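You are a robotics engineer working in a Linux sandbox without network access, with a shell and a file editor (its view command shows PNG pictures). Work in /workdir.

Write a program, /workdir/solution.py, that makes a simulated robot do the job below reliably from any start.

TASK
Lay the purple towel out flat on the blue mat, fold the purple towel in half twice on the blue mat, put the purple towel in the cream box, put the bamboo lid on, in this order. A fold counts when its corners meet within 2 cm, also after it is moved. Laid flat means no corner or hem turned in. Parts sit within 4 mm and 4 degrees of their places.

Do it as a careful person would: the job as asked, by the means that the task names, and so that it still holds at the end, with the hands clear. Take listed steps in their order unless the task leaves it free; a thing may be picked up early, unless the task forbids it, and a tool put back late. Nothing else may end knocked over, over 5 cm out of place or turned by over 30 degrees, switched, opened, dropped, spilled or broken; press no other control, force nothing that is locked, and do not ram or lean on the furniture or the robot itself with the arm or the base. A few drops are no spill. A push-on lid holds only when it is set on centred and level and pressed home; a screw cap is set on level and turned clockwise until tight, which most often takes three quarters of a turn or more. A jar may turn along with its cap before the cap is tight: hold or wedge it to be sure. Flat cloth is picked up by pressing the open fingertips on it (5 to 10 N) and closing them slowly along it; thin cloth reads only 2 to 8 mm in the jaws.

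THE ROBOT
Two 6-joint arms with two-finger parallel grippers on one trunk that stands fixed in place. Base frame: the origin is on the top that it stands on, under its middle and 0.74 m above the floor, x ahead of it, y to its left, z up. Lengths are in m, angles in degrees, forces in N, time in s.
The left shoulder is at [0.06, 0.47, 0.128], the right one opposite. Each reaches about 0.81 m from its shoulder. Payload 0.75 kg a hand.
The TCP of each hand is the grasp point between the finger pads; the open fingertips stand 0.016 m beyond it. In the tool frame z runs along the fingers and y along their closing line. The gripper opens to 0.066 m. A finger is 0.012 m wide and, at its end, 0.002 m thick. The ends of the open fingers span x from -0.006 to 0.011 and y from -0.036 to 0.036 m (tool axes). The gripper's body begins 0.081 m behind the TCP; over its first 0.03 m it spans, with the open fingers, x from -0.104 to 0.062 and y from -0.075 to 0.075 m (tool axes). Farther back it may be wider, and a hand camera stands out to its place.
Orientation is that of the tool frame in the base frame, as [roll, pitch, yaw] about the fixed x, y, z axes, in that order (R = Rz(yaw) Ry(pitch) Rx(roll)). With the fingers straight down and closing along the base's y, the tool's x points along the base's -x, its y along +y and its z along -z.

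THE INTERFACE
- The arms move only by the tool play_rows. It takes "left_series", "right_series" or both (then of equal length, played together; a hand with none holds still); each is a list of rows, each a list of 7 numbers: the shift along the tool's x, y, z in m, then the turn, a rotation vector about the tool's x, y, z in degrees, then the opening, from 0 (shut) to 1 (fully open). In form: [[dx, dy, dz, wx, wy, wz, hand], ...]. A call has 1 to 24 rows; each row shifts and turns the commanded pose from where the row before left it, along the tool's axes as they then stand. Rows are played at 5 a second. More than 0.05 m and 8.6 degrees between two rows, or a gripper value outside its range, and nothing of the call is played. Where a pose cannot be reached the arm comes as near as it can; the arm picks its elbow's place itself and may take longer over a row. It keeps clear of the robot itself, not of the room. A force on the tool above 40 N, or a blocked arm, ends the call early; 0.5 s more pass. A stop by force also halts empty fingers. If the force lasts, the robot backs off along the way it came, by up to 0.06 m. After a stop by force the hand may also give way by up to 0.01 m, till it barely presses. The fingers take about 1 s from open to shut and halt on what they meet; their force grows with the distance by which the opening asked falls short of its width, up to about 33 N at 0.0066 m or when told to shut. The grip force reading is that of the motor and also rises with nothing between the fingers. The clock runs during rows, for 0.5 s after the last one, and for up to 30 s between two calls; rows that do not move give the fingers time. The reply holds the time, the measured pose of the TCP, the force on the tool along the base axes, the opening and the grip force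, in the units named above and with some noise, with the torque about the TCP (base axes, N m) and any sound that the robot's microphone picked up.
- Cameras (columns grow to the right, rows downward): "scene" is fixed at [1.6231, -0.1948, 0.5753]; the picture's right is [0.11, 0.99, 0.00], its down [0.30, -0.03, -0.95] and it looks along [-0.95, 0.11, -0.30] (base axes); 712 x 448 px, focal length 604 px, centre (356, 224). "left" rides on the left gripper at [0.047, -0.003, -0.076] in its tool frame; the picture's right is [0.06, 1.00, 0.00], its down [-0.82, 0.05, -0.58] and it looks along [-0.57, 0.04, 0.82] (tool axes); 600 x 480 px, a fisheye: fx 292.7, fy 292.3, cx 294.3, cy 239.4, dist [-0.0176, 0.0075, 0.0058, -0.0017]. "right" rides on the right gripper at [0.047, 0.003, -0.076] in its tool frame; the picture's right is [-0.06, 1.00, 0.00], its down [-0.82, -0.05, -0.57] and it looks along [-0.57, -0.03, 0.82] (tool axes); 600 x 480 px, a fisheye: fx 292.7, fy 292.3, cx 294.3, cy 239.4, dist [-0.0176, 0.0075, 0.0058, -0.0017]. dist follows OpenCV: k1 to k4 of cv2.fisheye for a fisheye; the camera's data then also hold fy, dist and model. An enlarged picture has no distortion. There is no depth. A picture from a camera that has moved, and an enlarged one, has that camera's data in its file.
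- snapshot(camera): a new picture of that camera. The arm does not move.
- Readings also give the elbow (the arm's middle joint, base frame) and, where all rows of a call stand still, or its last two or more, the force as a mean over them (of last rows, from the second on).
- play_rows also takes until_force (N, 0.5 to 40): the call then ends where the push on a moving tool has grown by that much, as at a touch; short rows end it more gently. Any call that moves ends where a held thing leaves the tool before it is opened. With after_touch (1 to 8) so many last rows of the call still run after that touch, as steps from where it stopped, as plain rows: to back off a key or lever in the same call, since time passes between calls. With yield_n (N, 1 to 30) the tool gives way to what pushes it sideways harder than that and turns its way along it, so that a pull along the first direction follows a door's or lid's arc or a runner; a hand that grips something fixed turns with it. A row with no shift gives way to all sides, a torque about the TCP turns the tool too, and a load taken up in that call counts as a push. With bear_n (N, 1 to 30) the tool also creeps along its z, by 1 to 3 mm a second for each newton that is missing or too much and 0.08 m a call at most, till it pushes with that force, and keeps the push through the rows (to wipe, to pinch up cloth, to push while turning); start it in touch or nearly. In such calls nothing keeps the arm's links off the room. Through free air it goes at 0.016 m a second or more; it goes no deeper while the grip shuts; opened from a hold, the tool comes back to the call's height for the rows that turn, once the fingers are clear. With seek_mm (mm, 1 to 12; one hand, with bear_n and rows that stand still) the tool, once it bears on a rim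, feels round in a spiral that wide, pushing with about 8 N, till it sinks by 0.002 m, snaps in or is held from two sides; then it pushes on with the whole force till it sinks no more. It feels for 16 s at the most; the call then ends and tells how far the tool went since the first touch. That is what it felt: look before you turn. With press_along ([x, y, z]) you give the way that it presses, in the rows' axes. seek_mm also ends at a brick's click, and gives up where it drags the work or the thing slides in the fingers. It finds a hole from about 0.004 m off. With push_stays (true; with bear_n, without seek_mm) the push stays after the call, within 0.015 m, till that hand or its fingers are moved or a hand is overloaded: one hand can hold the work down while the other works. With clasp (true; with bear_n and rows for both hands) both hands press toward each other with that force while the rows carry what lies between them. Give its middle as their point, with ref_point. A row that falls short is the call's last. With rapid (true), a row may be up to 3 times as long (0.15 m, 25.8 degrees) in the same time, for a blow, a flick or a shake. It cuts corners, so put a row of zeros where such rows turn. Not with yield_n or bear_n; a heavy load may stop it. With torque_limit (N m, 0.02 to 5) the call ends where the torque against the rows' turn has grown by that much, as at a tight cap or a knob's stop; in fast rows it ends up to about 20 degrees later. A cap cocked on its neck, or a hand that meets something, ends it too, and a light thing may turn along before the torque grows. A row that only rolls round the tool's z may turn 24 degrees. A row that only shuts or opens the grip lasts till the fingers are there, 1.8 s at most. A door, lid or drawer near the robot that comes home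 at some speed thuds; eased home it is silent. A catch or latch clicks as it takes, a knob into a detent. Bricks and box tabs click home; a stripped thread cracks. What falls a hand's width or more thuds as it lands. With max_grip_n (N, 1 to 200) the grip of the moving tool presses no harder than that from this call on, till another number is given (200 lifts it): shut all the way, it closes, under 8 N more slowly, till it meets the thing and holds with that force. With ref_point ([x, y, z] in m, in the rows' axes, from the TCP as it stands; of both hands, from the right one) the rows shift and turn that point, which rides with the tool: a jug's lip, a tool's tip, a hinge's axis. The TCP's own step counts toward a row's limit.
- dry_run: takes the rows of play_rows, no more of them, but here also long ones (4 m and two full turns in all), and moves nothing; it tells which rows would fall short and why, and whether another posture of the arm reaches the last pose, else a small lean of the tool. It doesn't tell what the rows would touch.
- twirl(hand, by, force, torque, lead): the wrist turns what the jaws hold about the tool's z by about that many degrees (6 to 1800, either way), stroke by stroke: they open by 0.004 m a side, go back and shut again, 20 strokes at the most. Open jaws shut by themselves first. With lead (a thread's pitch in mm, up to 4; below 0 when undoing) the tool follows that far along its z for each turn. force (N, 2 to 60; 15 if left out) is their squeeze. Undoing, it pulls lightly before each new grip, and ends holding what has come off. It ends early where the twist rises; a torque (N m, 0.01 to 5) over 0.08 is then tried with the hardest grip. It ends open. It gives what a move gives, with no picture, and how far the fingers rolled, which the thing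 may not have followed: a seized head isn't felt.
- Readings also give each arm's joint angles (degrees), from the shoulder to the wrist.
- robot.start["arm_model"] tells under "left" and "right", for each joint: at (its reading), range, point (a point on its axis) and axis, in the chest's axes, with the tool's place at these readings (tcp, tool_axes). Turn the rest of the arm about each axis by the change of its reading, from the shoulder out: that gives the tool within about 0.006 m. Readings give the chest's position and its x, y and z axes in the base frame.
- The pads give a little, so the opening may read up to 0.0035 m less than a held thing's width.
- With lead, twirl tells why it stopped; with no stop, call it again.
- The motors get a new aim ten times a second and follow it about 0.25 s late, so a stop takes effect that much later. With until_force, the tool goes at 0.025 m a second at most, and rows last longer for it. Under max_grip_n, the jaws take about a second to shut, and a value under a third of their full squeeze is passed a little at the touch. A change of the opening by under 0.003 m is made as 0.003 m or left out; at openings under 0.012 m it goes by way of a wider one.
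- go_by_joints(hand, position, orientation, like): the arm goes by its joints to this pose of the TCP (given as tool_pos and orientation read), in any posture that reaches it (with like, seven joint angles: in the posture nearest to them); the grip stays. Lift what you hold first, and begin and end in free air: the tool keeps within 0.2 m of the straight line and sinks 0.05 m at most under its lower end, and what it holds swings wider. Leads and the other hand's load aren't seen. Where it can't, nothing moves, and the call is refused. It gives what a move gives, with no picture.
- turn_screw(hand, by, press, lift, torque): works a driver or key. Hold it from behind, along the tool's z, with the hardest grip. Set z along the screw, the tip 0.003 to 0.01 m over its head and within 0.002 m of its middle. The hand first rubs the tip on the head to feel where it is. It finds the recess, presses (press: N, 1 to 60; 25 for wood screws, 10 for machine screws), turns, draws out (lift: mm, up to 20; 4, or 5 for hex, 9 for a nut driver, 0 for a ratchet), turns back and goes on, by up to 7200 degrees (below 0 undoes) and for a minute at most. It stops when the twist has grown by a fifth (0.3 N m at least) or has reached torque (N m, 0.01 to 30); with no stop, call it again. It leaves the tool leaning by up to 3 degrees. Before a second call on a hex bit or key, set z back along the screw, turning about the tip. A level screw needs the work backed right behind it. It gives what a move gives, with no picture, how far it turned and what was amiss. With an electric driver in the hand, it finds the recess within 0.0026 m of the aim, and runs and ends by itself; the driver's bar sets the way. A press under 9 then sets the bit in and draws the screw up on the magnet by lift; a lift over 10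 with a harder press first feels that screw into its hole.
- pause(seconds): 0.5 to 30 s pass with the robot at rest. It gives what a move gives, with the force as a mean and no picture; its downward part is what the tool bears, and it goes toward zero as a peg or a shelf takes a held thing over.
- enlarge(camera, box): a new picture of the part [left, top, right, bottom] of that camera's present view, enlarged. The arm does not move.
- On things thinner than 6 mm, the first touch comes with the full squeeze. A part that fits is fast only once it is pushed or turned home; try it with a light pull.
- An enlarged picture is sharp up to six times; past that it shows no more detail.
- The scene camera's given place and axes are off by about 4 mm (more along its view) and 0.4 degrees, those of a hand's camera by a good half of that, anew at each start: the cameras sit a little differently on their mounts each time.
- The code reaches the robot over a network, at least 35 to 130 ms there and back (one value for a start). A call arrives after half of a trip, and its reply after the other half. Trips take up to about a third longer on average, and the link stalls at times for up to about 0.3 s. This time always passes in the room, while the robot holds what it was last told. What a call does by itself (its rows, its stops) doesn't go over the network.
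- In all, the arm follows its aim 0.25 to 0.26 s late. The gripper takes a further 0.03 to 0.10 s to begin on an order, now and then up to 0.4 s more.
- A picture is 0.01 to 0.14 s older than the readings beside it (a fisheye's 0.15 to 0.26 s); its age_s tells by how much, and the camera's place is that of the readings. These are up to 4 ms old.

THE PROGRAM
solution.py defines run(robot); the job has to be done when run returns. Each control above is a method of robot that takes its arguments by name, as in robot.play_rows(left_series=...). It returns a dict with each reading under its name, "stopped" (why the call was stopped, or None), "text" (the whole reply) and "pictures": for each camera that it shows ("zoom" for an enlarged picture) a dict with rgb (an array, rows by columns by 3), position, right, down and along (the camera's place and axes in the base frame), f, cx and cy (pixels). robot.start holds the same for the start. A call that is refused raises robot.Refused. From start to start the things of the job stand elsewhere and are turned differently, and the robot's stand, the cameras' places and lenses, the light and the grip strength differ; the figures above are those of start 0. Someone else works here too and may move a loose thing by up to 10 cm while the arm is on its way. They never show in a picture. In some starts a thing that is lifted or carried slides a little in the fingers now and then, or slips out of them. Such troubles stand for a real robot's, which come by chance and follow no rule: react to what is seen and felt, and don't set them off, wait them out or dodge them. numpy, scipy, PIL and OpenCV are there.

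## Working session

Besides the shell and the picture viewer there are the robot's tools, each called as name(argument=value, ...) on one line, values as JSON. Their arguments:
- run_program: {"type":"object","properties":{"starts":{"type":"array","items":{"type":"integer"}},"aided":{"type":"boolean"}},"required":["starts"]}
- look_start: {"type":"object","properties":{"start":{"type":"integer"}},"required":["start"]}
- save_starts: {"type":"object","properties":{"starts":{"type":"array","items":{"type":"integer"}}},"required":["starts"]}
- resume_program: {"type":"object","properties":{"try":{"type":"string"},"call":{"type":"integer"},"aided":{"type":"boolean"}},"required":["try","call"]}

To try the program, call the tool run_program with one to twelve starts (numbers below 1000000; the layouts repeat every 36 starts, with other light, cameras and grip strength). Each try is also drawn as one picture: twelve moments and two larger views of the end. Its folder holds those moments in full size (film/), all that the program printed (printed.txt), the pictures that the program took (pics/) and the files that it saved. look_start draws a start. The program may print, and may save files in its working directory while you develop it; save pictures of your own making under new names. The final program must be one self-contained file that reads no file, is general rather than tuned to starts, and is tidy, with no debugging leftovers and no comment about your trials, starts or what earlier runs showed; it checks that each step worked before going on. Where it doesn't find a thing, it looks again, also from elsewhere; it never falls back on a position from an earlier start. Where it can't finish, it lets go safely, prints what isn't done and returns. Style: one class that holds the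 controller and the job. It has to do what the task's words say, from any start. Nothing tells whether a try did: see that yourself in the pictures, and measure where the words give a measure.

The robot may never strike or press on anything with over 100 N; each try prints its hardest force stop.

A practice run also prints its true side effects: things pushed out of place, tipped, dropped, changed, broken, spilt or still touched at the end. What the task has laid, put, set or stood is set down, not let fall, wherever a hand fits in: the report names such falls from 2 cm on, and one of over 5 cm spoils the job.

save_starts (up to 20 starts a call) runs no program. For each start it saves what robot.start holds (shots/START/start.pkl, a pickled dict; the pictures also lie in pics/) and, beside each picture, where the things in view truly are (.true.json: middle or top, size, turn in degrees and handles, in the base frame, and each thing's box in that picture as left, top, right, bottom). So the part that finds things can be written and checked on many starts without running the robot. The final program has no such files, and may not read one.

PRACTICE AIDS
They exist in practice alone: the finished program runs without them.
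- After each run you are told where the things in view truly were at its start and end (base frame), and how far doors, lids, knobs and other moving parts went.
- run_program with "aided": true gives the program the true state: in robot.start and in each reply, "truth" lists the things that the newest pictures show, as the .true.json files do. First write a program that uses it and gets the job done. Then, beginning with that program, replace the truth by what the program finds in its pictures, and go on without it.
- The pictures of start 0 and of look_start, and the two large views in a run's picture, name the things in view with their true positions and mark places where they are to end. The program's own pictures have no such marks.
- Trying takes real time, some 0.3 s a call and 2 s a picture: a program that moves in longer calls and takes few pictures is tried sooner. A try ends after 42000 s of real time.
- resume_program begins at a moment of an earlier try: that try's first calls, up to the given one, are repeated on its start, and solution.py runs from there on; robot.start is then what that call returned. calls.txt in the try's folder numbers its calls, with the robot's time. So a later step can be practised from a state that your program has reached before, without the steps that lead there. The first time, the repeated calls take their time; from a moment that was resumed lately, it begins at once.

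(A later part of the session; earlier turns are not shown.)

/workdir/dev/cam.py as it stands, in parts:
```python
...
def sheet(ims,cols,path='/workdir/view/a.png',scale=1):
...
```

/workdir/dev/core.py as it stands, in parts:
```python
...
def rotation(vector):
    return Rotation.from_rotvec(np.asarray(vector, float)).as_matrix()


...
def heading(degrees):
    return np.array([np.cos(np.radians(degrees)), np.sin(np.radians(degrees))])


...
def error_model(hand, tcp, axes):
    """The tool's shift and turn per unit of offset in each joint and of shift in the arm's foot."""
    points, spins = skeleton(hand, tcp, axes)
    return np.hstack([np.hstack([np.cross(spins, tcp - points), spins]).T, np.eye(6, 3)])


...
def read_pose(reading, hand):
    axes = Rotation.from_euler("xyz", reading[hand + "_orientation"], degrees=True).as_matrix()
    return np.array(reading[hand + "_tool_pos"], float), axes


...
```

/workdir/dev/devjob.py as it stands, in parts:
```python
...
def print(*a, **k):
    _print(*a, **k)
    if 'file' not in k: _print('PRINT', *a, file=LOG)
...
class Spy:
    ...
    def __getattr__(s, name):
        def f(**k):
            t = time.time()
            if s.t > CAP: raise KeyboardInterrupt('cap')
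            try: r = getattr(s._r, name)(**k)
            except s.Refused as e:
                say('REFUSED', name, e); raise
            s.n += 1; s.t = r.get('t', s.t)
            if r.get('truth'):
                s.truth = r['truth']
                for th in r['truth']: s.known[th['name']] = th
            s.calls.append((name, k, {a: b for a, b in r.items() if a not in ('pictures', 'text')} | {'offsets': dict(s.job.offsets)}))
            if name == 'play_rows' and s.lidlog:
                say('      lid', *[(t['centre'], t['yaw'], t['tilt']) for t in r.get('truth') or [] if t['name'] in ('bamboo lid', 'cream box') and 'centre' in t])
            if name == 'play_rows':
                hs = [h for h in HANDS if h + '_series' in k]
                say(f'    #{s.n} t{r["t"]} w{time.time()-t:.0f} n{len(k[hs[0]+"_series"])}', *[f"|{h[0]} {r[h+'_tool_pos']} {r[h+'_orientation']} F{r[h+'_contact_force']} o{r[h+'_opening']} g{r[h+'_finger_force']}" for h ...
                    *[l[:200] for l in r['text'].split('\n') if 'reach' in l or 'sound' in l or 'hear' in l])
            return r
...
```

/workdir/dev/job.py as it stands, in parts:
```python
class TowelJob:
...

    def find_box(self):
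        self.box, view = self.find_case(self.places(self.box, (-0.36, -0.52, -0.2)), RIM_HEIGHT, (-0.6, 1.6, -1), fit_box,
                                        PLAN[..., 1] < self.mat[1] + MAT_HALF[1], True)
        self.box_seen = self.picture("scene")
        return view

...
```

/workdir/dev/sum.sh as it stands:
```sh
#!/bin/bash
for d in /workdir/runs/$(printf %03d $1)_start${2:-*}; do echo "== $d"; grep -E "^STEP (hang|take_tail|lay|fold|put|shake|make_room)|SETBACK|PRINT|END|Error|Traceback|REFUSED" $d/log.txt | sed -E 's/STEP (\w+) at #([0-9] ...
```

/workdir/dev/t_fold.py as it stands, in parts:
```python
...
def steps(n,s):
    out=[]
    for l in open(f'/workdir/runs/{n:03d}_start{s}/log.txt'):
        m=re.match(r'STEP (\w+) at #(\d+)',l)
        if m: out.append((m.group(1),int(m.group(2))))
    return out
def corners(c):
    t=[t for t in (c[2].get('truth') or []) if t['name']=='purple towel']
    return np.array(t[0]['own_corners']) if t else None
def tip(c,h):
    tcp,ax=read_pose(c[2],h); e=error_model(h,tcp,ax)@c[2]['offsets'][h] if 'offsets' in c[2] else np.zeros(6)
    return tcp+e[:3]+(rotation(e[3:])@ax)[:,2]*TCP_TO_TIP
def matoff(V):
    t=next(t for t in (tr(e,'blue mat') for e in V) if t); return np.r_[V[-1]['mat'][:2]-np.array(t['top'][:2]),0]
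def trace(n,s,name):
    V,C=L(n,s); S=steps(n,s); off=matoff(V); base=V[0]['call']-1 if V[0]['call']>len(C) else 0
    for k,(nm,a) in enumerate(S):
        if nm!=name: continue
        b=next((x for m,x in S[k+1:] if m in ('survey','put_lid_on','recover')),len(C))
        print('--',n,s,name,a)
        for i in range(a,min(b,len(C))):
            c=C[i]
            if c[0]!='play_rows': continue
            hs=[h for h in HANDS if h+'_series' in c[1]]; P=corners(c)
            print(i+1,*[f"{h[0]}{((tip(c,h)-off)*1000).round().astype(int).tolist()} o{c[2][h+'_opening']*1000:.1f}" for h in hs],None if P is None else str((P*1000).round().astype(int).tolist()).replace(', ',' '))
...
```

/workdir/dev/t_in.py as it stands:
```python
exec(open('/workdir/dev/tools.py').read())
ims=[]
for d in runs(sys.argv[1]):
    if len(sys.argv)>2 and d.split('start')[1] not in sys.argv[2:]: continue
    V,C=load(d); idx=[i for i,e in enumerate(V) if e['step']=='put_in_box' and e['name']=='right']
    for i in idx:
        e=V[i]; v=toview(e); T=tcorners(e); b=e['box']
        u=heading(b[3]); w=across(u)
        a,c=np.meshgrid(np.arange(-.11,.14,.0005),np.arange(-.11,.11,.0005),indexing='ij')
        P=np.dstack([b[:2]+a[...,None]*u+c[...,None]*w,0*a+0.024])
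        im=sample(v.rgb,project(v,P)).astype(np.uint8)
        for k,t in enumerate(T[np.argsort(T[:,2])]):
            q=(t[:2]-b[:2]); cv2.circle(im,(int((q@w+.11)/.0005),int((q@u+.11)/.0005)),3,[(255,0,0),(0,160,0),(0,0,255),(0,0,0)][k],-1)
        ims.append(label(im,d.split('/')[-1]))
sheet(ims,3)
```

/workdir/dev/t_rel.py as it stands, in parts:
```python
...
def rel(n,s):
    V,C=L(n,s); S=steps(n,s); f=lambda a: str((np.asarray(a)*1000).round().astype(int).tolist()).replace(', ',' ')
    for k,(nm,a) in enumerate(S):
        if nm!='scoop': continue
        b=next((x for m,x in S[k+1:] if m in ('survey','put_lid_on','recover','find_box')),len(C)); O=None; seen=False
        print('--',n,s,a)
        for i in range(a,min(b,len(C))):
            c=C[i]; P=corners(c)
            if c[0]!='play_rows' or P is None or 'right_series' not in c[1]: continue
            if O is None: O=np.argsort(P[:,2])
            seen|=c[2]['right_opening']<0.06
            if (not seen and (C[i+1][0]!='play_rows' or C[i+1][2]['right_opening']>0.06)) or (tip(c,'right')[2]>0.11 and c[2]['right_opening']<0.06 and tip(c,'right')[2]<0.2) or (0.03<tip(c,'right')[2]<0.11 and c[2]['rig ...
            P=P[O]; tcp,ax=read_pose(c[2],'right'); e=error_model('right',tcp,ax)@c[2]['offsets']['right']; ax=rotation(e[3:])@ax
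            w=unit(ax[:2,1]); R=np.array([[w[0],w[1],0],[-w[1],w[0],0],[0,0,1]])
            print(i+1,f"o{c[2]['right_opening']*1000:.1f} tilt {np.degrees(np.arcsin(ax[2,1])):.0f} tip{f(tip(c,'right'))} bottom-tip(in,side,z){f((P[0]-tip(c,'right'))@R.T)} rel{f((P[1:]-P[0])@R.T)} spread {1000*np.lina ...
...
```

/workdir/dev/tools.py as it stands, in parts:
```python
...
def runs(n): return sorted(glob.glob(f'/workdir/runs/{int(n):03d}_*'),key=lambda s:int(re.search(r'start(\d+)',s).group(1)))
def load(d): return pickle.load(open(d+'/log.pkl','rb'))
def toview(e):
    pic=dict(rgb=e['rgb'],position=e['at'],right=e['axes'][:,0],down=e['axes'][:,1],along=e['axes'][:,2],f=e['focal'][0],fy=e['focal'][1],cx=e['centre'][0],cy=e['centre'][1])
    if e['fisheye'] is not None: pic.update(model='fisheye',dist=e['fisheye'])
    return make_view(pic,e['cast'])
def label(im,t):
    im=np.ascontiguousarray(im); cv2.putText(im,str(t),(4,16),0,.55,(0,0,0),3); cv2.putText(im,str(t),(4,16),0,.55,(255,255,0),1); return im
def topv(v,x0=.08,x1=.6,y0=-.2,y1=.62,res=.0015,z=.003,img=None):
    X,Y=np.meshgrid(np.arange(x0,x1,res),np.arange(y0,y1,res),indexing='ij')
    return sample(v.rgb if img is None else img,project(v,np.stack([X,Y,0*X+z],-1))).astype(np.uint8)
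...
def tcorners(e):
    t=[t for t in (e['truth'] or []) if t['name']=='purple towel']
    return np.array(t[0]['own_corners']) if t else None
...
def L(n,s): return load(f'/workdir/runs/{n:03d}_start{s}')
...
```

```bash
cd /workdir/dev; ./sum.sh 53 | cut -c1-1500; python t_gap.py 53
```

```text
== /workdir/runs/053_start36
make_room#9 hang_by_tip#13 take_tail#24 lay_by_diagonal#35 lay_out#47 hang_by_tip#69 take_tail#80 lay_by_diagonal#92 hang_by_tip#104 take_tail#116 lay_by_diagonal#127 lay_out#139 lay_out#158 lay_out#177 lay_out#196 hang_by_tip#215 take_tail#226 lay_by_diagonal#238 lay_out#250 lay_out#271 fold_across#290 Traceback (most recent call last): END 520.3 
== /workdir/runs/053_start37
make_room#9 hang_by_tip#16 take_tail#27 lay_by_diagonal#38 lay_out#50 lay_out#71 fold_across#91 fold_along#121 put_in_box#148 SETBACK in put_in_box: the folds came apart in the box PRINT Trying again: the folds came apart in the box. shake_out#185 hang_by_tip#199 take_tail#211 lay_by_diagonal#222 lay_out#234 hang_by_tip#254 take_tail#265 lay_by_diagonal#278 lay_out#290 lay_out#309 Traceback (most recent call last): END 521.2 
== /workdir/runs/053_start38
make_room#12 hang_by_tip#16 take_tail#27 lay_by_diagonal#38 lay_out#50 hang_by_tip#71 take_tail#82 lay_by_diagonal#93 lay_out#105 lay_out#125 hang_by_tip#144 take_tail#157 lay_by_diagonal#170 lay_out#182 lay_out#203 fold_across#224 fold_along#253 shake_out#280 hang_by_tip#294 take_tail#305 Traceback (most recent call last): END 521.1 
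== /workdir/runs/053_start39
make_room#9 hang_by_tip#16 take_tail#27 lay_by_diagonal#38 lay_out#50 hang_by_tip#69 take_tail#80 lay_by_diagonal#93 lay_out#105 lay_out#125 hang_by_tip#144 take_tail#155 lay_by_diagonal#167 lay_out#179 lay_out#201 fold_across#222 fold_along#250 put_in_box#278 SETBACK in put_in_box: the folds came apart in the box PRINT Trying again: the folds came apart in the box. shake_out#316 SETBACK in shake_out: the load slipped out of the fingers SETBACK in spread: the load slipped out of the fingers PRINT Trying again: the load slipped out of the fingers. shake_out#326 Traceback (most recent call last): END 526.0 
053_start37 1 1 gap [-2 12] 13 hidden 0 | true top-others [[0 11]] top gap 11 outer-bottom 0 spread 11
053_start37 1 0 gap [-4 -3] 5 hidden -6 | true top-others [[0 -9]] top gap 9 outer-bottom 0 spread 9
053_start37 2 0 gap [-2 6] 7 hidden 11 | true top-others [[0 6] [2 1] [0 -7]] top gap 7 outer-bottom 13 spread 13
053_start37 2 3 gap [-2 21] 21 hidden -29 | true top-others [[-2 5] [-1 4] [-6 18]] top gap 18 outer-bottom 0 spread 18
053_start38 1 1 gap [-2 13] 13 hidden -2 | true top-others [[-1 12]] top gap 12 outer-bottom 1 spread 12
053_start38 1 0 gap [2 -4] 5 hidden -13 | true top-others [[2 -8]] top gap 8 outer-bottom 0 spread 8
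053_start38 2 0 gap [7 17] 19 hidden -6 | true top-others [[8 13] [16 18] [17 12]] top gap 23 outer-bottom 6 spread 23
053_start39 1 1 gap [-6 13] 14 hidden -3 | true top-others [[0 11]] top gap 11 outer-bottom 0 spread 11
053_start39 1 0 gap [-8 -1] 8 hidden -12 | true top-others [[-1 -8]] top gap 8 outer-bottom 1 spread 8
053_start39 2 0 gap [5 9] 10 hidden 1 | true top-others [[9 10] [11 9] [7 1]] top gap 14 outer-bottom 9 spread 14
053_start39 2 3 gap [-3 29] 29 hidden 2 | true top-others [[4 8] [0 24] [-3 16]] top gap 24 outer-bottom 8 spread 24
```

```bash
cd /workdir/dev; python t_rel.py 53; for s in 36 37 38 39; do echo == $s; grep -E "PROGRESS|TRUTH|^STEP (hang|lay_out|shake)" ../runs/053_start$s/log.txt | sed -E 's/quad .* sides/sides/; s/TRUTH corners/T/' | cut -c1-200; done
```

```text
-- 53 37 152
159 o66.0 tilt 19 tip[253 17 12] bottom-tip(in,side,z)[-8 58 -9] rel[[-8 2 6] [-13 0 11] [-7 0 24]] spread 13
160 o11.2 tilt 28 tip[258 47 11] bottom-tip(in,side,z)[-29 45 -8] rel[[-5 -2 4] [-8 -6 9] [8 8 47]] spread 21
162 o10.0 tilt 51 tip[256 126 230] bottom-tip(in,side,z)[-11 51 -25] rel[[-6 -1 3] [-10 -1 8] [-5 14 41]] spread 16
170 o65.8 tilt 11 tip[388 -185 15] bottom-tip(in,side,z)[-51 49 -7] rel[[14 7 5] [14 6 11] [19 7 25]] spread 21
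171 o66.0 tilt 2 tip[394 -190 88] bottom-tip(in,side,z)[-48 47 -80] rel[[13 6 5] [12 5 11] [17 6 21]] spread 18
-- 53 39 282
290 o65.7 tilt 20 tip[277 -71 14] bottom-tip(in,side,z)[-24 62 -11] rel[[-9 2 7] [-8 3 13] [2 -5 28]] spread 13
291 o12.7 tilt 28 tip[275 -41 11] bottom-tip(in,side,z)[-36 43 -6] rel[[-8 -4 3] [-6 4 11] [19 12 54]] spread 31
293 o11.8 tilt 32 tip[271 29 245] bottom-tip(in,side,z)[-25 47 -16] rel[[-9 0 1] [-6 6 10] [11 14 53]] spread 24
300 o11.8 tilt 20 tip[346 -282 30] bottom-tip(in,side,z)[-32 49 -5] rel[[-10 -3 2] [-7 4 12] [40 1 64]] spread 51
301 o66.0 tilt 11 tip[368 -279 19] bottom-tip(in,side,z)[-33 59 -1] rel[[-12 3 4] [-7 3 12] [1 -7 32]] spread 16
302 o66.0 tilt 2 tip[369 -281 85] bottom-tip(in,side,z)[-55 53 -77] rel[[-8 2 9] [7 7 11] [16 4 21]] spread 24
== 36
  PROGRESS (-1,) -> -1 sides [0.186, 0.142, 0.238, 0.173] area 0.0369 unseen 0 creases 1305 flaws [1.0, 3.1, 2.3, 0.5]
  T [[0.276, 0.344, 0.003], [0.411, 0.413, 0.01], [0.218, 0.506, 0.003], [0.295, 0.324, 0.047]] open 0.31
STEP hang_by_tip at #13 t15.0 v7
  PROGRESS (-1,) -> -1 sides [0.165, 0.232, 0.442, 0.252] area 0.0572 unseen 0 creases 536 flaws [2.5, 2.2, 3.1, 0.8, 0.3]
  T [[0.234, 0.075, 0.005], [0.442, 0.38, 0.003], [0.245, 0.233, 0.006], [0.422, -0.088, 0.003]] open 0.5
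STEP lay_out at #47 t71.5 v15
  PROGRESS (-1,) -> -1 sides [0.36, 0.015, 0.468, 0.285] area 0.057 unseen 0 creases 595 flaws [0.5, 2.2, 3.3]
  T [[0.204, -0.058, 0.003], [0.228, 0.313, 0.007], [0.277, 0.042, 0.003], [0.497, -0.081, 0.016]] open 0.5
STEP hang_by_tip at #69 t106.7 v21
  PROGRESS (-1,) -> -1 sides [0.332, 0.051, 0.433, 0.146] area 0.0533 unseen 0 creases 428 flaws [0.5, 1.4, 0.8, 0.3, 3.1]
  T [[0.253, 0.095, 0.003], [0.428, 0.369, 0.003], [0.313, 0.176, 0.009], [0.421, -0.079, 0.003]] open 0.46
STEP hang_by_tip at #104 t159.4 v29
  PROGRESS (-1,) -> -1 sides [0.354, 0.239, 0.434, 0.029] area 0.0473 unseen 0 creases 514 flaws [3.0, 0.9, 0.4, 2.0, 2.7, 0.5]
  T [[0.455, 0.36, 0.005], [0.337, 0.023, 0.004], [0.485, -0.042, 0.003], [0.241, 0.228, 0.003]] open 0.43
STEP lay_out at #139 t223.0 v37
  PROGRESS (-1,) -> -1 sides [0.379, 0.289, 0.384, 0.173] area 0.0972 unseen 0 creases 327 flaws [0.6, 0.4, 0.6]
  T [[0.495, 0.279, 0.007], [0.369, -0.062, 0.003], [0.273, -0.055, 0.012], [0.203, 0.322, 0.003]] open 0.85
STEP lay_out at #158 t264.0 v43
  PROGRESS (-1,) -> -1 sides [0.389, 0.292, 0.381, 0.205] area 0.1006 unseen 0 creases 263 flaws [0.9, 0.3, 0.5]
  T [[0.495, 0.267, 0.008], [0.394, -0.101, 0.003], [0.264, -0.062, 0.01], [0.203, 0.319, 0.003]] open 0.87
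STEP lay_out at #177 t302.9 v49
  PROGRESS (-1,) -> -1 sides [0.392, 0.291, 0.388, 0.192] area 0.1028 unseen 0 creases 282 flaws [1.0, 1.5, 0.4, 0.7]
  T [[0.489, 0.269, 0.009], [0.388, -0.09, 0.003], [0.269, -0.056, 0.01], [0.198, 0.317, 0.003]] open 0.89
STEP lay_out at #196 t332.3 v55
  PROGRESS (-1,) -> -1 sides [0.394, 0.29, 0.392, 0.197] area 0.0987 unseen 0 creases 336 flaws [0.4, 1.0, 0.3, 0.6]
  T [[0.493, 0.268, 0.007], [0.395, -0.104, 0.003], [0.269, -0.066, 0.012], [0.201, 0.318, 0.003]] open 0.86
STEP hang_by_tip at #215 t369.7 v61
  PROGRESS (-1,) -> -1 sides [0.153, 0.26, 0.429, 0.224] area 0.0529 unseen 0 creases 627 flaws [0.7, 0.9, 2.1, 0.6]
  T [[0.463, 0.356, 0.016], [0.237, 0.079, 0.014], [0.389, -0.088, 0.003], [0.22, 0.217, 0.003]] open 0.48
STEP lay_out at #250 t424.4 v69
  PROGRESS (-1,) -> -1 sides [0.375, 0.286, 0.389, 0.252] area 0.1057 unseen 0 creases 320 flaws [1.5, 0.5, 0.5, 0.6]
  T [[0.499, 0.32, 0.003], [0.47, -0.077, 0.003], [0.214, -0.069, 0.007], [0.204, 0.314, 0.003]] open 0.93
STEP lay_out at #271 t459.6 v75
  PROGRESS (-1,) -> 0 sides [0.393, 0.287, 0.382, 0.288] area 0.1126 unseen 0 creases 0 flaws [0.4, 0.5, 0.6, 0.5]
  T [[0.481, 0.313, 0.004], [0.479, -0.077, 0.003], [0.185, -0.083, 0.005], [0.187, 0.316, 0.003]] open 0.99
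== 37
  PROGRESS (-1,) -> -1 sides [0.259, 0.093, 0.157, 0.178] area 0.0245 unseen 0 creases 1007 flaws [1.6, 1.8, 3.2, 2.7, 1.7]
  T [[0.34, 0.441, 0.003], [0.449, 0.548, 0.009], [0.229, 0.587, 0.003], [0.374, 0.431, 0.04]] open 0.23
STEP hang_by_tip at #16 t19.2 v8
  PROGRESS (-1,) -> -1 sides [0.187, 0.275, 0.453, 0.235] area 0.0639 unseen 0 creases 383 flaws [0.4, 2.2, 2.2, 0.3]
  T [[0.25, 0.092, 0.004], [0.464, 0.408, 0.009], [0.22, 0.273, 0.006], [0.427, -0.046, 0.006]] open 0.56
STEP lay_out at #50 t74.7 v16
  PROGRESS (-1,) -> -1 sides [0.393, 0.282, 0.39, 0.243] area 0.108 unseen 0 creases 22 flaws [0.4, 0.3, 0.6, 0.5]
  T [[0.449, -0.07, 0.003], [0.493, 0.324, 0.003], [0.204, 0.357, 0.005], [0.242, -0.03, 0.003]] open 0.95
STEP lay_out at #71 t110.5 v22
  PROGRESS (-1,) -> 0 sides [0.388, 0.288, 0.389, 0.291] area 0.1149 unseen 0 creases 0 flaws [0.4, 0.4, 0.6, 0.5]
  T [[0.491, -0.051, 0.003], [0.484, 0.344, 0.005], [0.187, 0.342, 0.003], [0.196, -0.056, 0.003]] open 1.0
  PROGRESS (0,) -> 1 sides [0.396, 0.141, 0.39, 0.138] area 0.0562 unseen 0 creases 184 flaws [0.4, 0.4, 0.7, 0.3]
  T [[0.207, -0.06, 0.018], [0.208, 0.337, 0.016], [0.208, 0.348, 0.003], [0.207, -0.051, 0.003]] open 0.52
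  PROGRESS (1,) -> 2 sides [0.192, 0.141, 0.184, 0.144] area 0.0277 unseen 0 creases 63 flaws [0.7, 0.5, 0.9, 0.3]
  T [[0.193, 0.003, 0.009], [0.195, -0.002, 0.014], [0.195, 0.004, 0.027], [0.195, 0.011, 0.003]] open 0.26
  PROGRESS (2,) -> -1 sides [0.137, 0.171, 0.132, 0.174] area 0.0246 unseen 0 creases 3 flaws [0.5, 0.6, 0.7, 0.6]
  T [[0.43, -0.242, 0.013], [0.431, -0.241, 0.019], [0.426, -0.243, 0.029], [0.443, -0.236, 0.008]] open 0.25
STEP shake_out at #185 t288.2 v56
  PROGRESS (-1,) -> -1 sides [0.129, 0.288, 0.019, 0.266] area 0.0341 unseen 0 creases 884 flaws [0.6, 3.2, 1.8, 1.8, 1.8, 1.1]
  T [[0.479, 0.052, 0.007], [0.28, 0.051, 0.03], [0.26, 0.031, 0.025], [0.436, 0.009, 0.007]] open 0.32
STEP hang_by_tip at #199 t319.3 v60
  PROGRESS (-1,) -> -1 sides [0.429, 0.072, 0.431, 0.048] area 0.04 unseen 0 creases 448 flaws [1.7, 1.3, 1.2, 0.6, 1.2]
  T [[0.511, 0.405, 0.003], [0.39, 0.065, 0.004], [0.449, -0.031, 0.007], [0.421, 0.293, 0.003]] open 0.37
STEP lay_out at #234 t377.9 v68
  PROGRESS (-1,) -> -1 sides [0.22, 0.286, 0.41, 0.211] area 0.0683 unseen 0 creases 409 flaws [0.9, 2.2, 0.4]
  T [[0.472, 0.367, 0.017], [0.284, 0.037, 0.004], [0.441, -0.069, 0.003], [0.211, 0.243, 0.008]] open 0.6
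STEP hang_by_tip at #254 t409.0 v74
  PROGRESS (-1,) -> -1 sides [0.436, 0.1, 0.471, 0.028] area 0.0595 unseen 0 creases 505 flaws [3.6, 0.4, 0.5, 0.4]
  T [[0.387, 0.432, 0.004], [0.227, 0.112, 0.005], [0.42, -0.062, 0.004], [0.226, 0.261, 0.008]] open 0.53
STEP lay_out at #290 t467.1 v82
  PROGRESS (-1,) -> -1 sides [0.379, 0.29, 0.388, 0.24] area 0.1089 unseen 0 creases 19 flaws [0.5, 0.4, 0.5]
  T [[0.495, 0.342, 0.007], [0.418, -0.008, 0.004], [0.183, -0.036, 0.003], [0.2, 0.349, 0.007]] open 0.95
STEP lay_out at #309 t501.4 v88
== 38
  PROGRESS (-1,) -> -1 sides [0.257, 0.092, 0.159, 0.176] area 0.0262 unseen 0 creases 962 flaws [1.6, 1.1, 2.2, 1.2]
  T [[0.398, 0.44, 0.003], [0.497, 0.55, 0.01], [0.282, 0.564, 0.003], [0.427, 0.432, 0.045]] open 0.23
STEP hang_by_tip at #16 t17.9 v8
  PROGRESS (-1,) -> -1 sides [0.278, 0.231, 0.438, 0.138] area 0.0587 unseen 0 creases 263 flaws [3.0, 1.5, 2.6, 0.3]
  T [[0.318, 0.053, 0.003], [0.45, 0.405, 0.007], [0.255, 0.282, 0.007], [0.431, -0.003, 0.007]] open 0.51
STEP lay_out at #50 t70.1 v16
  PROGRESS (-1,) -> -1 sides [0.406, 0.028, 0.434, 0.111] area 0.0424 unseen 0 creases 79 flaws [1.2, 0.8, 2.0]
  T [[0.253, -0.043, 0.016], [0.253, 0.346, 0.009], [0.383, 0.136, 0.003], [0.354, -0.05, 0.008]] open 0.38
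STEP hang_by_tip at #71 t100.8 v22
  PROGRESS (-1,) -> -1 sides [0.255, 0.115, 0.448, 0.262] area 0.0566 unseen 0 creases 817 flaws [0.2, 2.1, 1.9, 2.7, 0.7]
  T [[0.241, 0.125, 0.008], [0.453, 0.418, 0.003], [0.272, 0.27, 0.006], [0.432, -0.053, 0.032]] open 0.5
STEP lay_out at #105 t155.9 v30
  PROGRESS (-1,) -> -1 sides [0.288, 0.079, 0.472, 0.276] area 0.0624 unseen 0 creases 489 flaws [3.0, 0.6, 0.7, 2.6]
  T [[0.234, -0.025, 0.018], [0.243, 0.339, 0.006], [0.264, 0.085, 0.003], [0.521, -0.054, 0.006]] open 0.54
STEP lay_out at #125 t198.1 v36
  PROGRESS (-1,) -> -1 sides [0.372, 0.011, 0.467, 0.285] area 0.0645 unseen 0 creases 509 flaws [0.4, 0.4, 2.7]
  T [[0.229, -0.026, 0.013], [0.247, 0.35, 0.009], [0.256, 0.087, 0.003], [0.517, -0.047, 0.003]] open 0.56
STEP hang_by_tip at #144 t238.0 v42
  PROGRESS (-1,) -> -1 sides [0.343, 0.209, 0.445, 0.054] area 0.0402 unseen 0 creases 638 flaws [2.8, 0.9, 0.7, 2.4, 0.4]
  T [[0.436, 0.408, 0.006], [0.333, 0.068, 0.004], [0.451, -0.047, 0.004], [0.268, 0.27, 0.003]] open 0.37
STEP lay_out at #182 t306.5 v50
  PROGRESS (-1,) -> -1 sides [0.365, 0.29, 0.391, 0.205] area 0.095 unseen 0 creases 426 flaws [1.2, 3.1, 0.3, 0.5, 0.5]
  T [[0.52, 0.325, 0.006], [0.44, -0.064, 0.003], [0.285, -0.036, 0.017], [0.223, 0.347, 0.003]] open 0.84
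STEP lay_out at #203 t343.8 v56
  PROGRESS (-1,) -> 0 sides [0.391, 0.287, 0.387, 0.287] area 0.1128 unseen 0 creases 16 flaws [0.3, 0.3, 0.6, 0.5]
  T [[0.505, 0.349, 0.006], [0.506, -0.043, 0.003], [0.212, -0.049, 0.003], [0.211, 0.35, 0.003]] open 0.99
  PROGRESS (0,) -> 1 sides [0.395, 0.14, 0.391, 0.136] area 0.0562 unseen 0 creases 326 flaws [0.3, 0.4, 1.1, 0.4]
  T [[0.232, 0.343, 0.011], [0.22, -0.051, 0.016], [0.218, -0.043, 0.003], [0.233, 0.355, 0.003]] open 0.51
  PROGRESS (1,) -> -1 sides [0.189, 0.139, 0.174, 0.148] area 0.0278 unseen 0 creases 292 flaws [0.3, 0.7, 0.6, 0.5]
  T [[0.214, 0.007, 0.017], [0.206, 0.002, 0.011], [0.205, 0.008, 0.003], [0.222, 0.019, 0.032]] open 0.27
STEP shake_out at #280 t451.3 v79
  PROGRESS (-1,) -> -1 sides [0.025, 0.31, 0.036, 0.323] area 0.0259 unseen 0 creases 607 flaws [1.2, 0.5, 1.8, 2.0, 2.2, 2.4]
  T [[0.124, 0.065, 0.003], [0.333, 0.126, 0.002], [0.318, 0.158, 0.003], [0.143, 0.057, 0.009]] open 0.25
STEP hang_by_tip at #294 t477.7 v83
== 39
  PROGRESS (-1,) -> -1 sides [0.27, 0.098, 0.145, 0.172] area 0.0253 unseen 0 creases 950 flaws [1.5, 1.2, 3.1, 2.4, 0.4]
  T [[0.359, 0.341, 0.003], [0.476, 0.429, 0.01], [0.269, 0.491, 0.003], [0.374, 0.32, 0.039]] open 0.24
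STEP hang_by_tip at #16 t16.4 v8
  PROGRESS (-1,) -> -1 sides [0.174, 0.244, 0.457, 0.253] area 0.0578 unseen 0 creases 731 flaws [4.7, 2.1, 3.3, 0.5, 0.4]
  T [[0.219, 0.03, 0.005], [0.452, 0.332, 0.012], [0.238, 0.198, 0.006], [0.412, -0.13, 0.003]] open 0.51
STEP lay_out at #50 t73.5 v16
  PROGRESS (-1,) -> -1 sides [0.302, 0.081, 0.471, 0.278] area 0.0588 unseen 0 creases 600 flaws [0.5, 2.1, 2.6]
  T [[0.203, -0.113, 0.003], [0.226, 0.266, 0.008], [0.264, 0.011, 0.002], [0.494, -0.126, 0.018]] open 0.52
STEP hang_by_tip at #69 t104.2 v22
  PROGRESS (-1,) -> -1 sides [0.347, 0.025, 0.468, 0.275] area 0.0594 unseen 0 creases 813 flaws [1.7, 2.5, 2.2, 0.6]
  T [[0.232, 0.035, 0.009], [0.447, 0.325, 0.024], [0.28, 0.137, 0.012], [0.459, -0.15, 0.006]] open 0.52
STEP lay_out at #105 t156.9 v30
  PROGRESS (-1,) -> -1 sides [0.373, 0.309, 0.281, 0.289] area 0.0949 unseen 0 creases 355 flaws [0.6, 0.6, 0.6, 1.5]
  T [[0.202, -0.115, 0.005], [0.22, 0.259, 0.028], [0.449, 0.078, 0.014], [0.495, -0.131, 0.003]] open 0.83
STEP lay_out at #125 t188.3 v36
  PROGRESS (-1,) -> -1 sides [0.382, 0.305, 0.293, 0.291] area 0.0986 unseen 0 creases 381 flaws [0.5, 0.4, 0.8, 1.6]
  T [[0.204, -0.113, 0.006], [0.207, 0.272, 0.019], [0.451, 0.11, 0.013], [0.498, -0.115, 0.003]] open 0.87
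STEP hang_by_tip at #144 t235.0 v42
  PROGRESS (-1,) -> -1 sides [0.363, 0.288, 0.071, 0.356] area 0.0531 unseen 0 creases 378 flaws [0.5, 2.7, 2.8, 1.1]
  T [[0.466, -0.128, 0.009], [0.219, 0.147, 0.003], [0.487, 0.22, 0.019], [0.326, 0.092, 0.003]] open 0.46
STEP lay_out at #179 t297.8 v50
  PROGRESS (-1,) -> -1 sides [0.378, 0.286, 0.388, 0.264] area 0.111 unseen 0 creases 3 flaws [0.5, 1.3, 0.5, 0.7]
  T [[0.203, -0.12, 0.006], [0.21, 0.264, 0.003], [0.503, 0.266, 0.003], [0.452, -0.113, 0.003]] open 0.97
STEP lay_out at #201 t334.9 v56
  PROGRESS (-1,) -> 0 sides [0.39, 0.288, 0.383, 0.286] area 0.1134 unseen 0 creases 0 flaws [0.3, 0.6, 0.4, 0.6]
  T [[0.217, -0.153, 0.006], [0.186, 0.242, 0.003], [0.48, 0.261, 0.003], [0.508, -0.128, 0.003]] open 1.0
  PROGRESS (0,) -> 1 sides [0.395, 0.14, 0.394, 0.136] area 0.0563 unseen 0 creases 156 flaws [0.6, 0.6, 0.7, 0.7]
  T [[0.226, -0.15, 0.003], [0.206, 0.245, 0.003], [0.207, 0.234, 0.019], [0.226, -0.158, 0.019]] open 0.52
  PROGRESS (1,) -> 2 sides [0.189, 0.143, 0.182, 0.138] area 0.027 unseen 0 creases 151 flaws [0.6, 0.6, 0.5, 0.4]
  T [[0.214, -0.094, 0.003], [0.221, -0.093, 0.03], [0.212, -0.103, 0.016], [0.21, -0.102, 0.01]] open 0.26
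  PROGRESS (2,) -> -1 sides [0.138, 0.177, 0.129, 0.188] area 0.026 unseen 0 creases 47 flaws [0.6, 0.9, 0.8, 0.4]
  T [[0.43, -0.326, 0.008], [0.415, -0.332, 0.029], [0.424, -0.334, 0.019], [0.438, -0.327, 0.017]] open 0.27
STEP shake_out at #316 t494.1 v90
  PROGRESS (-1,) -> -1 sides [0.153, 0.196, 0.143, 0.209] area 0.0318 unseen 0 creases 54 flaws [0.7, 0.8, 0.6, 0.3]
  T [[0.43, -0.326, 0.008], [0.415, -0.332, 0.029], [0.424, -0.334, 0.019], [0.438, -0.327, 0.017]] open 0.27
STEP shake_out at #326 t516.7 v93
```

```bash
cd /workdir/dev; cat > t_seq.py <<'EOF'
exec(open('/workdir/dev/t_fold.py').read().split("if __name__")[0])
ims=[]; n=int(sys.argv[1])
for d in runs(n):
    s=int(d.split('start')[1])
    if len(sys.argv)>2 and str(s) not in sys.argv[2:]: continue
    V,C=load(d); N=[x for x in pickle.load(open(d+'/notes.pkl','rb')) if x[0]=='towel']; S=steps(n,s); off=matoff(V)
    for x in N[1:]:
        if x[4]>0: continue
        W=[e for e in V[:x[2]] if e['name']=='left'][-1]; v=toview(W)
        W2=[e for e in V[:x[2]] if e['name']=='right'][-1]
        x0,y0=.1,V[-1]['mat'][1]-.27; res=.0021
        a=topv(v,x0,x0+.48,y0,y0+.54,res); b=topv(toview(W2),x0,x0+.48,y0,y0+.54,res); h=a.shape[1]//2
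        a[:,:h]=b[:,:h]
        T=tcorners(W)
        if T is not None:
            for t in T+off: cv2.circle(a,(int((t[1]-y0)/res),int((t[0]-x0)/res)),3,(255,0,0),-1)
        nx=next((m for m,c in S if c>=x[1] and m in('hang_by_tip','lay_out','shake_out','fold_across')),'')
        ims.append(label(a,f'{s} #{x[1]} >{nx[:7]}'))
sheet(ims,6)
EOF
python t_seq.py 53 36 38
```

```text
(no output)
```

View /workdir/view/a.png

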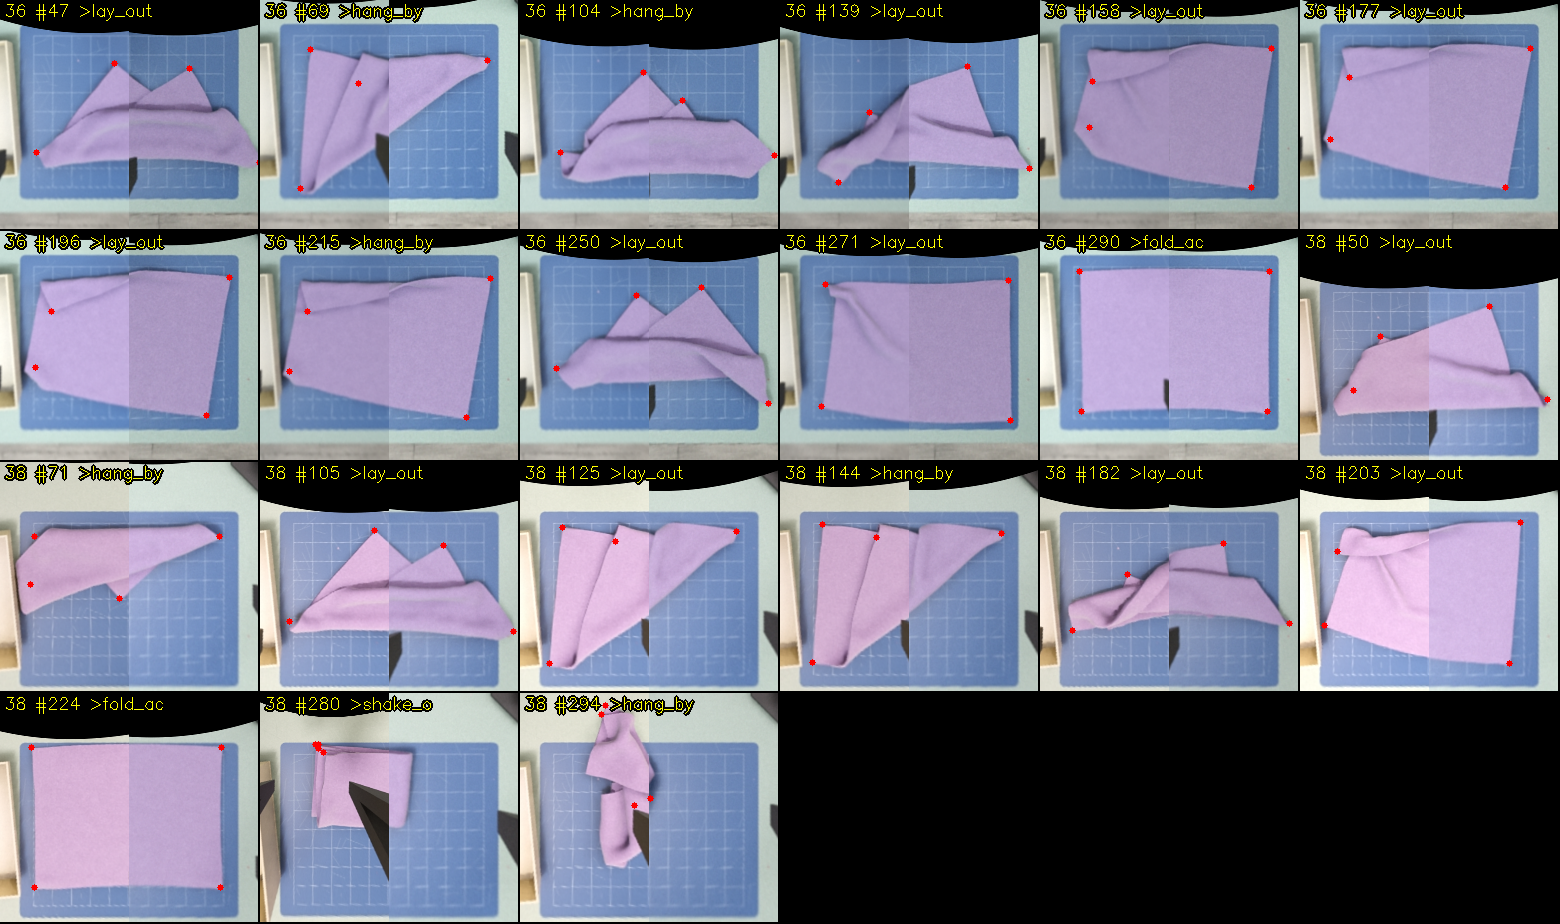

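```bash
cd /workdir/dev; cat > t_pb.py <<'EOF'
exec(open('/workdir/dev/t_fold.py').read().split("if __name__")[0])
f=lambda a: str((np.asarray(a)*1000).round().astype(int).tolist()).replace(', ',' ')
def pb(n,s):
    V,C=L(n,s); S=steps(n,s); off=matoff(V)
    for k,(nm,a) in enumerate(S):
        if nm!='scoop': continue
        b=next((x for m,x in S[k+1:] if m in ('survey','put_lid_on','recover','find_box')),len(C)); O=None
        print('--',n,s,a); bx=None
        for i in range(a,min(b,len(C))):
            c=C[i]; P=corners(c)
            if c[0]!='play_rows' or P is None or 'right_series' not in c[1]: continue
            if O is None: O=np.argsort(P[:,2])
            t=[t for t in c[2]['truth'] if t['name']=='cream box' and 'centre' in t]; bx=t[0] if t else bx
            tp=tip(c,'right')-off; P=P[O]; mid=[t for t in c[2]['truth'] if t['name']=='purple towel'][0]
            tcp,ax=read_pose(c[2],'right'); e=error_model('right',tcp,ax)@c[2]['offsets']['right']; ax=rotation(e[3:])@ax
            if bx and np.linalg.norm(tp[:2]-bx['centre'][:2])<0.13: o=np.r_[bx['centre'][:2],0]; w=-heading(bx['yaw']-90)
            else: o=np.zeros(3); w=np.array([0,1.])
            R=np.array([[w[0],w[1],0],[-w[1],w[0],0],[0,0,1]])
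            print(i+1,f"o{c[2]['right_opening']*1000:.1f} tilt {np.degrees(np.arcsin(ax[2,1])):.0f} tip{f((tp-o)@R.T)} corners{f((P-o)@R.T)} mid{f((np.array(mid.get('middle',mid.get('centre')))-o)@R.T)} F{c[2]['right_contact_force']}")
for n in sys.argv[1:]:
    for d in runs(n): pb(int(n),int(d.split('start')[1]))
EOF
python t_pb.py 53 51; python t_in.py 53
```

```text
-- 53 37 152
153 o65.7 tilt 19 tip[26 -257 73] corners[[11 -195 3] [3 -193 9] [-2 -195 14] [4 -195 27]] mid[96 -269 12] F[4.8, 9.1, -0.7]
156 o65.7 tilt 20 tip[27 -258 39] corners[[11 -195 3] [3 -193 9] [-2 -195 14] [4 -195 27]] mid[96 -269 12] F[-0.3, 0.7, 2.9]
157 o65.7 tilt 19 tip[24 -258 24] corners[[11 -195 3] [3 -193 9] [-2 -195 14] [4 -195 27]] mid[96 -269 12] F[-0.5, 0.2, 3.1]
158 o65.7 tilt 19 tip[24 -258 12] corners[[11 -195 3] [3 -193 9] [-2 -195 14] [4 -195 27]] mid[96 -269 12] F[-0.1, 1.5, 3.1]
159 o66.0 tilt 19 tip[24 -258 12] corners[[11 -195 3] [3 -193 9] [-2 -195 14] [4 -195 27]] mid[96 -269 12] F[-2.0, -4.5, 12.8]
160 o11.2 tilt 28 tip[54 -264 11] corners[[20 -212 3] [15 -214 7] [12 -218 12] [28 -204 50]] mid[105 -270 13] F[-2.0, -5.8, 6.8]
161 o10.3 tilt 20 tip[57 -257 45] corners[[26 -202 41] [21 -204 46] [19 -206 51] [36 -196 83]] mid[103 -265 25] F[-3.1, -8.8, 0.4]
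162 o10.0 tilt 51 tip[134 -261 230] corners[[111 -206 205] [105 -207 208] [101 -208 213] [105 -192 246]] mid[144 -269 172] F[3.1, 5.9, -2.0]
163 o9.5 tilt 20 tip[81 3 186] corners[[43 49 170] [45 52 176] [52 59 184] [76 72 223]] mid[83 1 126] F[1.7, 3.3, 1.7]
166 o9.5 tilt 21 tip[17 11 102] corners[[-24 57 88] [-22 61 94] [-13 67 101] [8 80 139]] mid[36 9 55] F[-6.5, -3.7, -0.9]
169 o9.6 tilt 20 tip[-37 6 31] corners[[-84 44 26] [-81 51 30] [-73 61 39] [-40 72 74]] mid[6 5 23] F[0.9, 1.2, 2.4]
170 o65.8 tilt 11 tip[-55 4 15] corners[[-101 60 8] [-87 67 13] [-87 66 19] [-82 67 33]] mid[2 4 19] F[7.1, 5.8, -1.5]
171 o66.0 tilt 2 tip[-61 9 88] corners[[-103 64 8] [-90 69 13] [-91 68 19] [-86 70 29]] mid[1 4 19] F[1.0, -0.8, -4.2]
-- 53 39 282
283 o66.0 tilt 19 tip[-75 -275 75] corners[[-94 -214 3] [-102 -210 10] [-103 -212 16] [-93 -221 30]] mid[-4 -281 12] F[5.7, 8.0, -0.9]
286 o66.0 tilt 20 tip[-76 -274 37] corners[[-94 -214 3] [-102 -210 10] [-103 -212 16] [-93 -221 30]] mid[-4 -281 12] F[0.5, 1.1, 3.4]
287 o66.0 tilt 18 tip[-79 -272 20] corners[[-94 -214 3] [-102 -210 10] [-103 -212 16] [-93 -221 30]] mid[-4 -281 12] F[-4.9, -6.0, 0.6]
288 o66.0 tilt 19 tip[-76 -276 24] corners[[-94 -214 3] [-102 -210 10] [-103 -212 16] [-93 -221 30]] mid[-4 -281 12] F[-3.2, -6.5, -0.2]
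289 o66.0 tilt 20 tip[-71 -279 19] corners[[-94 -214 3] [-103 -210 10] [-103 -212 16] [-93 -221 31]] mid[-4 -281 12] F[1.7, 1.9, 3.4]
290 o65.7 tilt 20 tip[-68 -280 14] corners[[-95 -215 3] [-104 -213 10] [-103 -212 16] [-93 -220 31]] mid[-4 -281 12] F[-1.0, -4.6, 12.2]
291 o12.7 tilt 28 tip[-39 -278 11] corners[[-77 -233 5] [-85 -237 8] [-83 -229 16] [-58 -221 59]] mid[6 -282 14] F[-4.1, -9.3, 6.8]
292 o12.1 tilt 20 tip[-44 -270 36] corners[[-78 -221 33] [-87 -222 36] [-82 -216 45] [-57 -213 88]] mid[-1 -277 24] F[0.2, -0.6, -5.5]
293 o11.8 tilt 32 tip[31 -274 245] corners[[1 -225 229] [-8 -225 230] [-5 -219 239] [11 -211 282]] mid[37 -282 195] F[1.0, -0.2, -4.0]
294 o11.8 tilt 20 tip[78 3 188] corners[[51 55 179] [41 54 181] [45 59 191] [74 68 232]] mid[79 0 136] F[0.6, 1.8, 2.4]
297 o11.8 tilt 22 tip[19 7 98] corners[[-9 58 91] [-19 56 92] [-17 62 102] [18 68 148]] mid[35 3 58] F[-7.0, -3.3, -2.1]
300 o11.8 tilt 20 tip[-40 6 30] corners[[-69 56 25] [-79 54 27] [-75 60 37] [-28 57 89]] mid[-2 1 24] F[2.3, 1.0, 5.3]
301 o66.0 tilt 11 tip[-57 7 19] corners[[-87 67 18] [-98 70 22] [-93 70 30] [-86 60 50]] mid[-6 1 20] F[8.0, 3.3, -1.3]
302 o66.0 tilt 2 tip[-57 9 85] corners[[-107 65 8] [-115 67 17] [-100 72 19] [-91 68 29]] mid[-8 0 17] F[-0.2, -1.9, -5.3]
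-- 51 10 138
139 o66.0 tilt 19 tip[-27 -278 74] corners[[-39 -214 3] [-44 -216 8] [-57 -214 14] [-52 -213 24]] mid[46 -286 13] F[5.0, 10.5, -0.4]
142 o66.0 tilt 20 tip[-28 -278 38] corners[[-39 -214 3] [-44 -216 8] [-57 -214 14] [-52 -213 24]] mid[46 -286 13] F[0.1, 2.6, 3.1]
143 o66.0 tilt 19 tip[-31 -276 23] corners[[-39 -214 3] [-44 -216 8] [-57 -214 14] [-52 -213 24]] mid[46 -286 13] F[-1.5, -2.5, 1.6]
144 o66.0 tilt 18 tip[-32 -276 21] corners[[-39 -214 3] [-44 -216 8] [-57 -214 14] [-52 -213 24]] mid[46 -286 13] F[-3.3, -5.7, 2.3]
145 o66.0 tilt 19 tip[-29 -279 13] corners[[-39 -214 3] [-44 -216 8] [-57 -214 14] [-52 -213 24]] mid[46 -286 13] F[-4.5, -5.2, 0.9]
146 o66.0 tilt 19 tip[-29 -279 12] corners[[-39 -214 3] [-44 -216 8] [-57 -214 14] [-52 -213 24]] mid[46 -286 13] F[-8.3, -15.1, 14.3]
147 o12.9 tilt 29 tip[7 -285 9] corners[[-32 -230 3] [-33 -238 6] [-41 -244 7] [-38 -226 43]] mid[55 -288 14] F[-4.2, -9.9, 7.1]
148 o12.0 tilt 19 tip[2 -274 36] corners[[-35 -223 18] [-34 -223 40] [-43 -228 43] [-35 -212 73]] mid[48 -280 23] F[0.1, -1.3, -5.4]
149 o11.4 tilt 42 tip[74 -280 245] corners[[38 -234 211] [41 -232 226] [33 -234 226] [29 -212 257]] mid[71 -286 191] F[-0.4, -0.5, -5.1]
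150 o10.2 tilt 20 tip[80 2 186] corners[[35 28 151] [41 41 176] [33 35 187] [36 63 212]] mid[79 1 130] F[1.0, 1.8, 2.9]
153 o10.2 tilt 22 tip[20 6 99] corners[[-26 34 63] [-20 44 89] [-28 39 99] [-25 66 126]] mid[35 5 56] F[-6.9, -4.2, -2.4]
156 o10.2 tilt 20 tip[-42 6 31] corners[[-89 47 8] [-85 39 26] [-91 40 34] [-84 69 63]] mid[-1 4 24] F[1.7, 0.9, 2.4]
157 o65.4 tilt 11 tip[-56 8 19] corners[[-95 74 8] [-102 68 11] [-105 69 17] [-99 77 27]] mid[-6 5 19] F[5.0, 3.8, -1.6]
158 o65.7 tilt 2 tip[-58 10 84] corners[[-94 76 8] [-100 72 13] [-104 75 19] [-98 80 27]] mid[-6 5 17] F[-0.7, -1.0, -5.7]
-- 51 34 152
153 o66.0 tilt 18 tip[-81 -279 67] corners[[-90 -219 3] [-95 -216 9] [-109 -217 15] [-96 -218 25]] mid[-7 -292 12] F[5.6, 8.5, -0.9]
156 o66.0 tilt 20 tip[-79 -281 35] corners[[-90 -219 3] [-95 -216 9] [-109 -217 15] [-96 -218 25]] mid[-7 -292 12] F[-0.2, 1.4, 4.1]
157 o66.0 tilt 19 tip[-82 -281 25] corners[[-90 -219 3] [-95 -216 9] [-109 -217 15] [-96 -218 25]] mid[-7 -292 12] F[-0.7, 1.1, 3.3]
158 o66.0 tilt 19 tip[-82 -281 12] corners[[-90 -219 3] [-95 -216 9] [-109 -217 15] [-96 -218 25]] mid[-7 -292 12] F[-0.4, 0.8, 5.5]
159 o66.0 tilt 19 tip[-82 -281 12] corners[[-90 -219 3] [-95 -216 9] [-109 -217 15] [-96 -218 25]] mid[-7 -292 12] F[-1.1, -3.4, 10.7]
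160 o9.0 tilt 28 tip[-53 -289 11] corners[[-84 -241 10] [-89 -239 17] [-100 -245 22] [-81 -229 41]] mid[0 -295 13] F[-2.3, -6.5, 7.5]
161 o8.4 tilt 19 tip[-52 -278 36] corners[[-75 -224 35] [-81 -225 43] [-93 -229 47] [-65 -214 71]] mid[0 -289 20] F[0.2, -0.9, -5.8]
162 o8.4 tilt 37 tip[23 -291 246] corners[[-17 -260 229] [-7 -240 235] [-19 -245 236] [-3 -224 262]] mid[26 -295 180] F[1.1, 1.1, -5.1]
163 o8.1 tilt 20 tip[81 5 190] corners[[38 32 184] [44 48 191] [35 45 195] [58 71 214]] mid[83 7 122] F[0.3, 1.3, 2.7]
166 o8.1 tilt 22 tip[21 8 96] corners[[-25 31 93] [-19 50 100] [-28 47 104] [-7 71 123]] mid[39 7 48] F[-7.1, -2.6, -1.9]
169 o8.1 tilt 20 tip[-37 4 31] corners[[-76 41 34] [-76 51 40] [-85 47 44] [-63 68 60]] mid[12 4 22] F[1.6, 1.4, 2.5]
170 o66.0 tilt 10 tip[-57 7 18] corners[[-85 59 8] [-93 61 12] [-93 69 16] [-80 73 28]] mid[11 5 17] F[8.9, 3.0, -2.0]
171 o66.0 tilt 2 tip[-57 7 88] corners[[-86 59 8] [-94 62 12] [-94 69 16] [-81 73 26]] mid[10 4 17] F[0.0, 0.0, -4.4]
-- 51 35 166
167 o65.9 tilt 18 tip[8 -282 63] corners[[-13 -218 4] [-20 -219 11] [-22 -224 16] [-9 -218 20]] mid[77 -292 12] F[4.3, 9.9, -0.2]
170 o65.9 tilt 21 tip[9 -284 39] corners[[-13 -218 4] [-20 -219 11] [-22 -224 16] [-9 -218 20]] mid[77 -292 12] F[0.1, 1.5, 3.4]
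171 o65.9 tilt 18 tip[5 -281 22] corners[[-13 -218 4] [-20 -219 11] [-22 -224 16] [-9 -218 20]] mid[77 -292 12] F[-5.7, -8.2, 0.2]
172 o65.9 tilt 19 tip[7 -282 23] corners[[-13 -218 4] [-20 -219 11] [-22 -224 16] [-9 -218 20]] mid[77 -292 12] F[-4.1, -6.8, -0.7]
173 o65.9 tilt 20 tip[12 -286 19] corners[[-14 -219 4] [-20 -220 10] [-22 -225 15] [-9 -218 20]] mid[77 -292 12] F[0.0, 1.4, 3.8]
174 o65.9 tilt 20 tip[15 -286 15] corners[[-14 -221 3] [-21 -222 8] [-22 -225 16] [-9 -218 19]] mid[77 -292 12] F[-3.0, -6.1, 10.1]
175 o13.7 tilt 28 tip[44 -291 10] corners[[2 -246 3] [-3 -251 3] [-2 -247 14] [6 -234 41]] mid[87 -294 15] F[-3.7, -8.8, 7.3]
176 o12.9 tilt 19 tip[40 -281 37] corners[[4 -230 29] [-1 -234 31] [0 -234 45] [12 -220 70]] mid[80 -287 25] F[-2.0, -4.2, -2.9]
177 o12.5 tilt 51 tip[115 -287 239] corners[[96 -238 202] [90 -241 202] [83 -235 215] [83 -214 242]] mid[117 -289 189] F[0.4, 2.6, -4.7]
178 o12.5 tilt 18 tip[82 4 224] corners[[52 55 211] [49 56 216] [50 57 233] [69 77 254]] mid[81 5 175] F[0.0, 0.9, 2.6]
179 o12.5 tilt 21 tip[80 4 180] corners[[50 56 166] [46 56 171] [47 57 188] [67 78 212]] mid[82 7 131] F[1.0, 0.6, 2.3]
182 o12.5 tilt 22 tip[17 10 97] corners[[-14 61 82] [-17 62 88] [-17 63 105] [2 83 129]] mid[34 11 59] F[-8.2, -4.4, -1.4]
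185 o12.5 tilt 20 tip[-38 4 31] corners[[-72 50 15] [-74 53 23] [-69 60 42] [-45 80 67]] mid[0 6 26] F[1.0, 1.6, 3.1]
186 o65.9 tilt 10 tip[-54 6 15] corners[[-97 66 8] [-109 61 12] [-106 60 22] [-89 77 23]] mid[-3 7 19] F[11.3, 7.7, -1.8]
187 o65.9 tilt 2 tip[-58 3 89] corners[[-97 75 9] [-109 66 14] [-107 66 20] [-92 81 23]] mid[-4 7 17] F[1.1, 0.2, -3.7]
```

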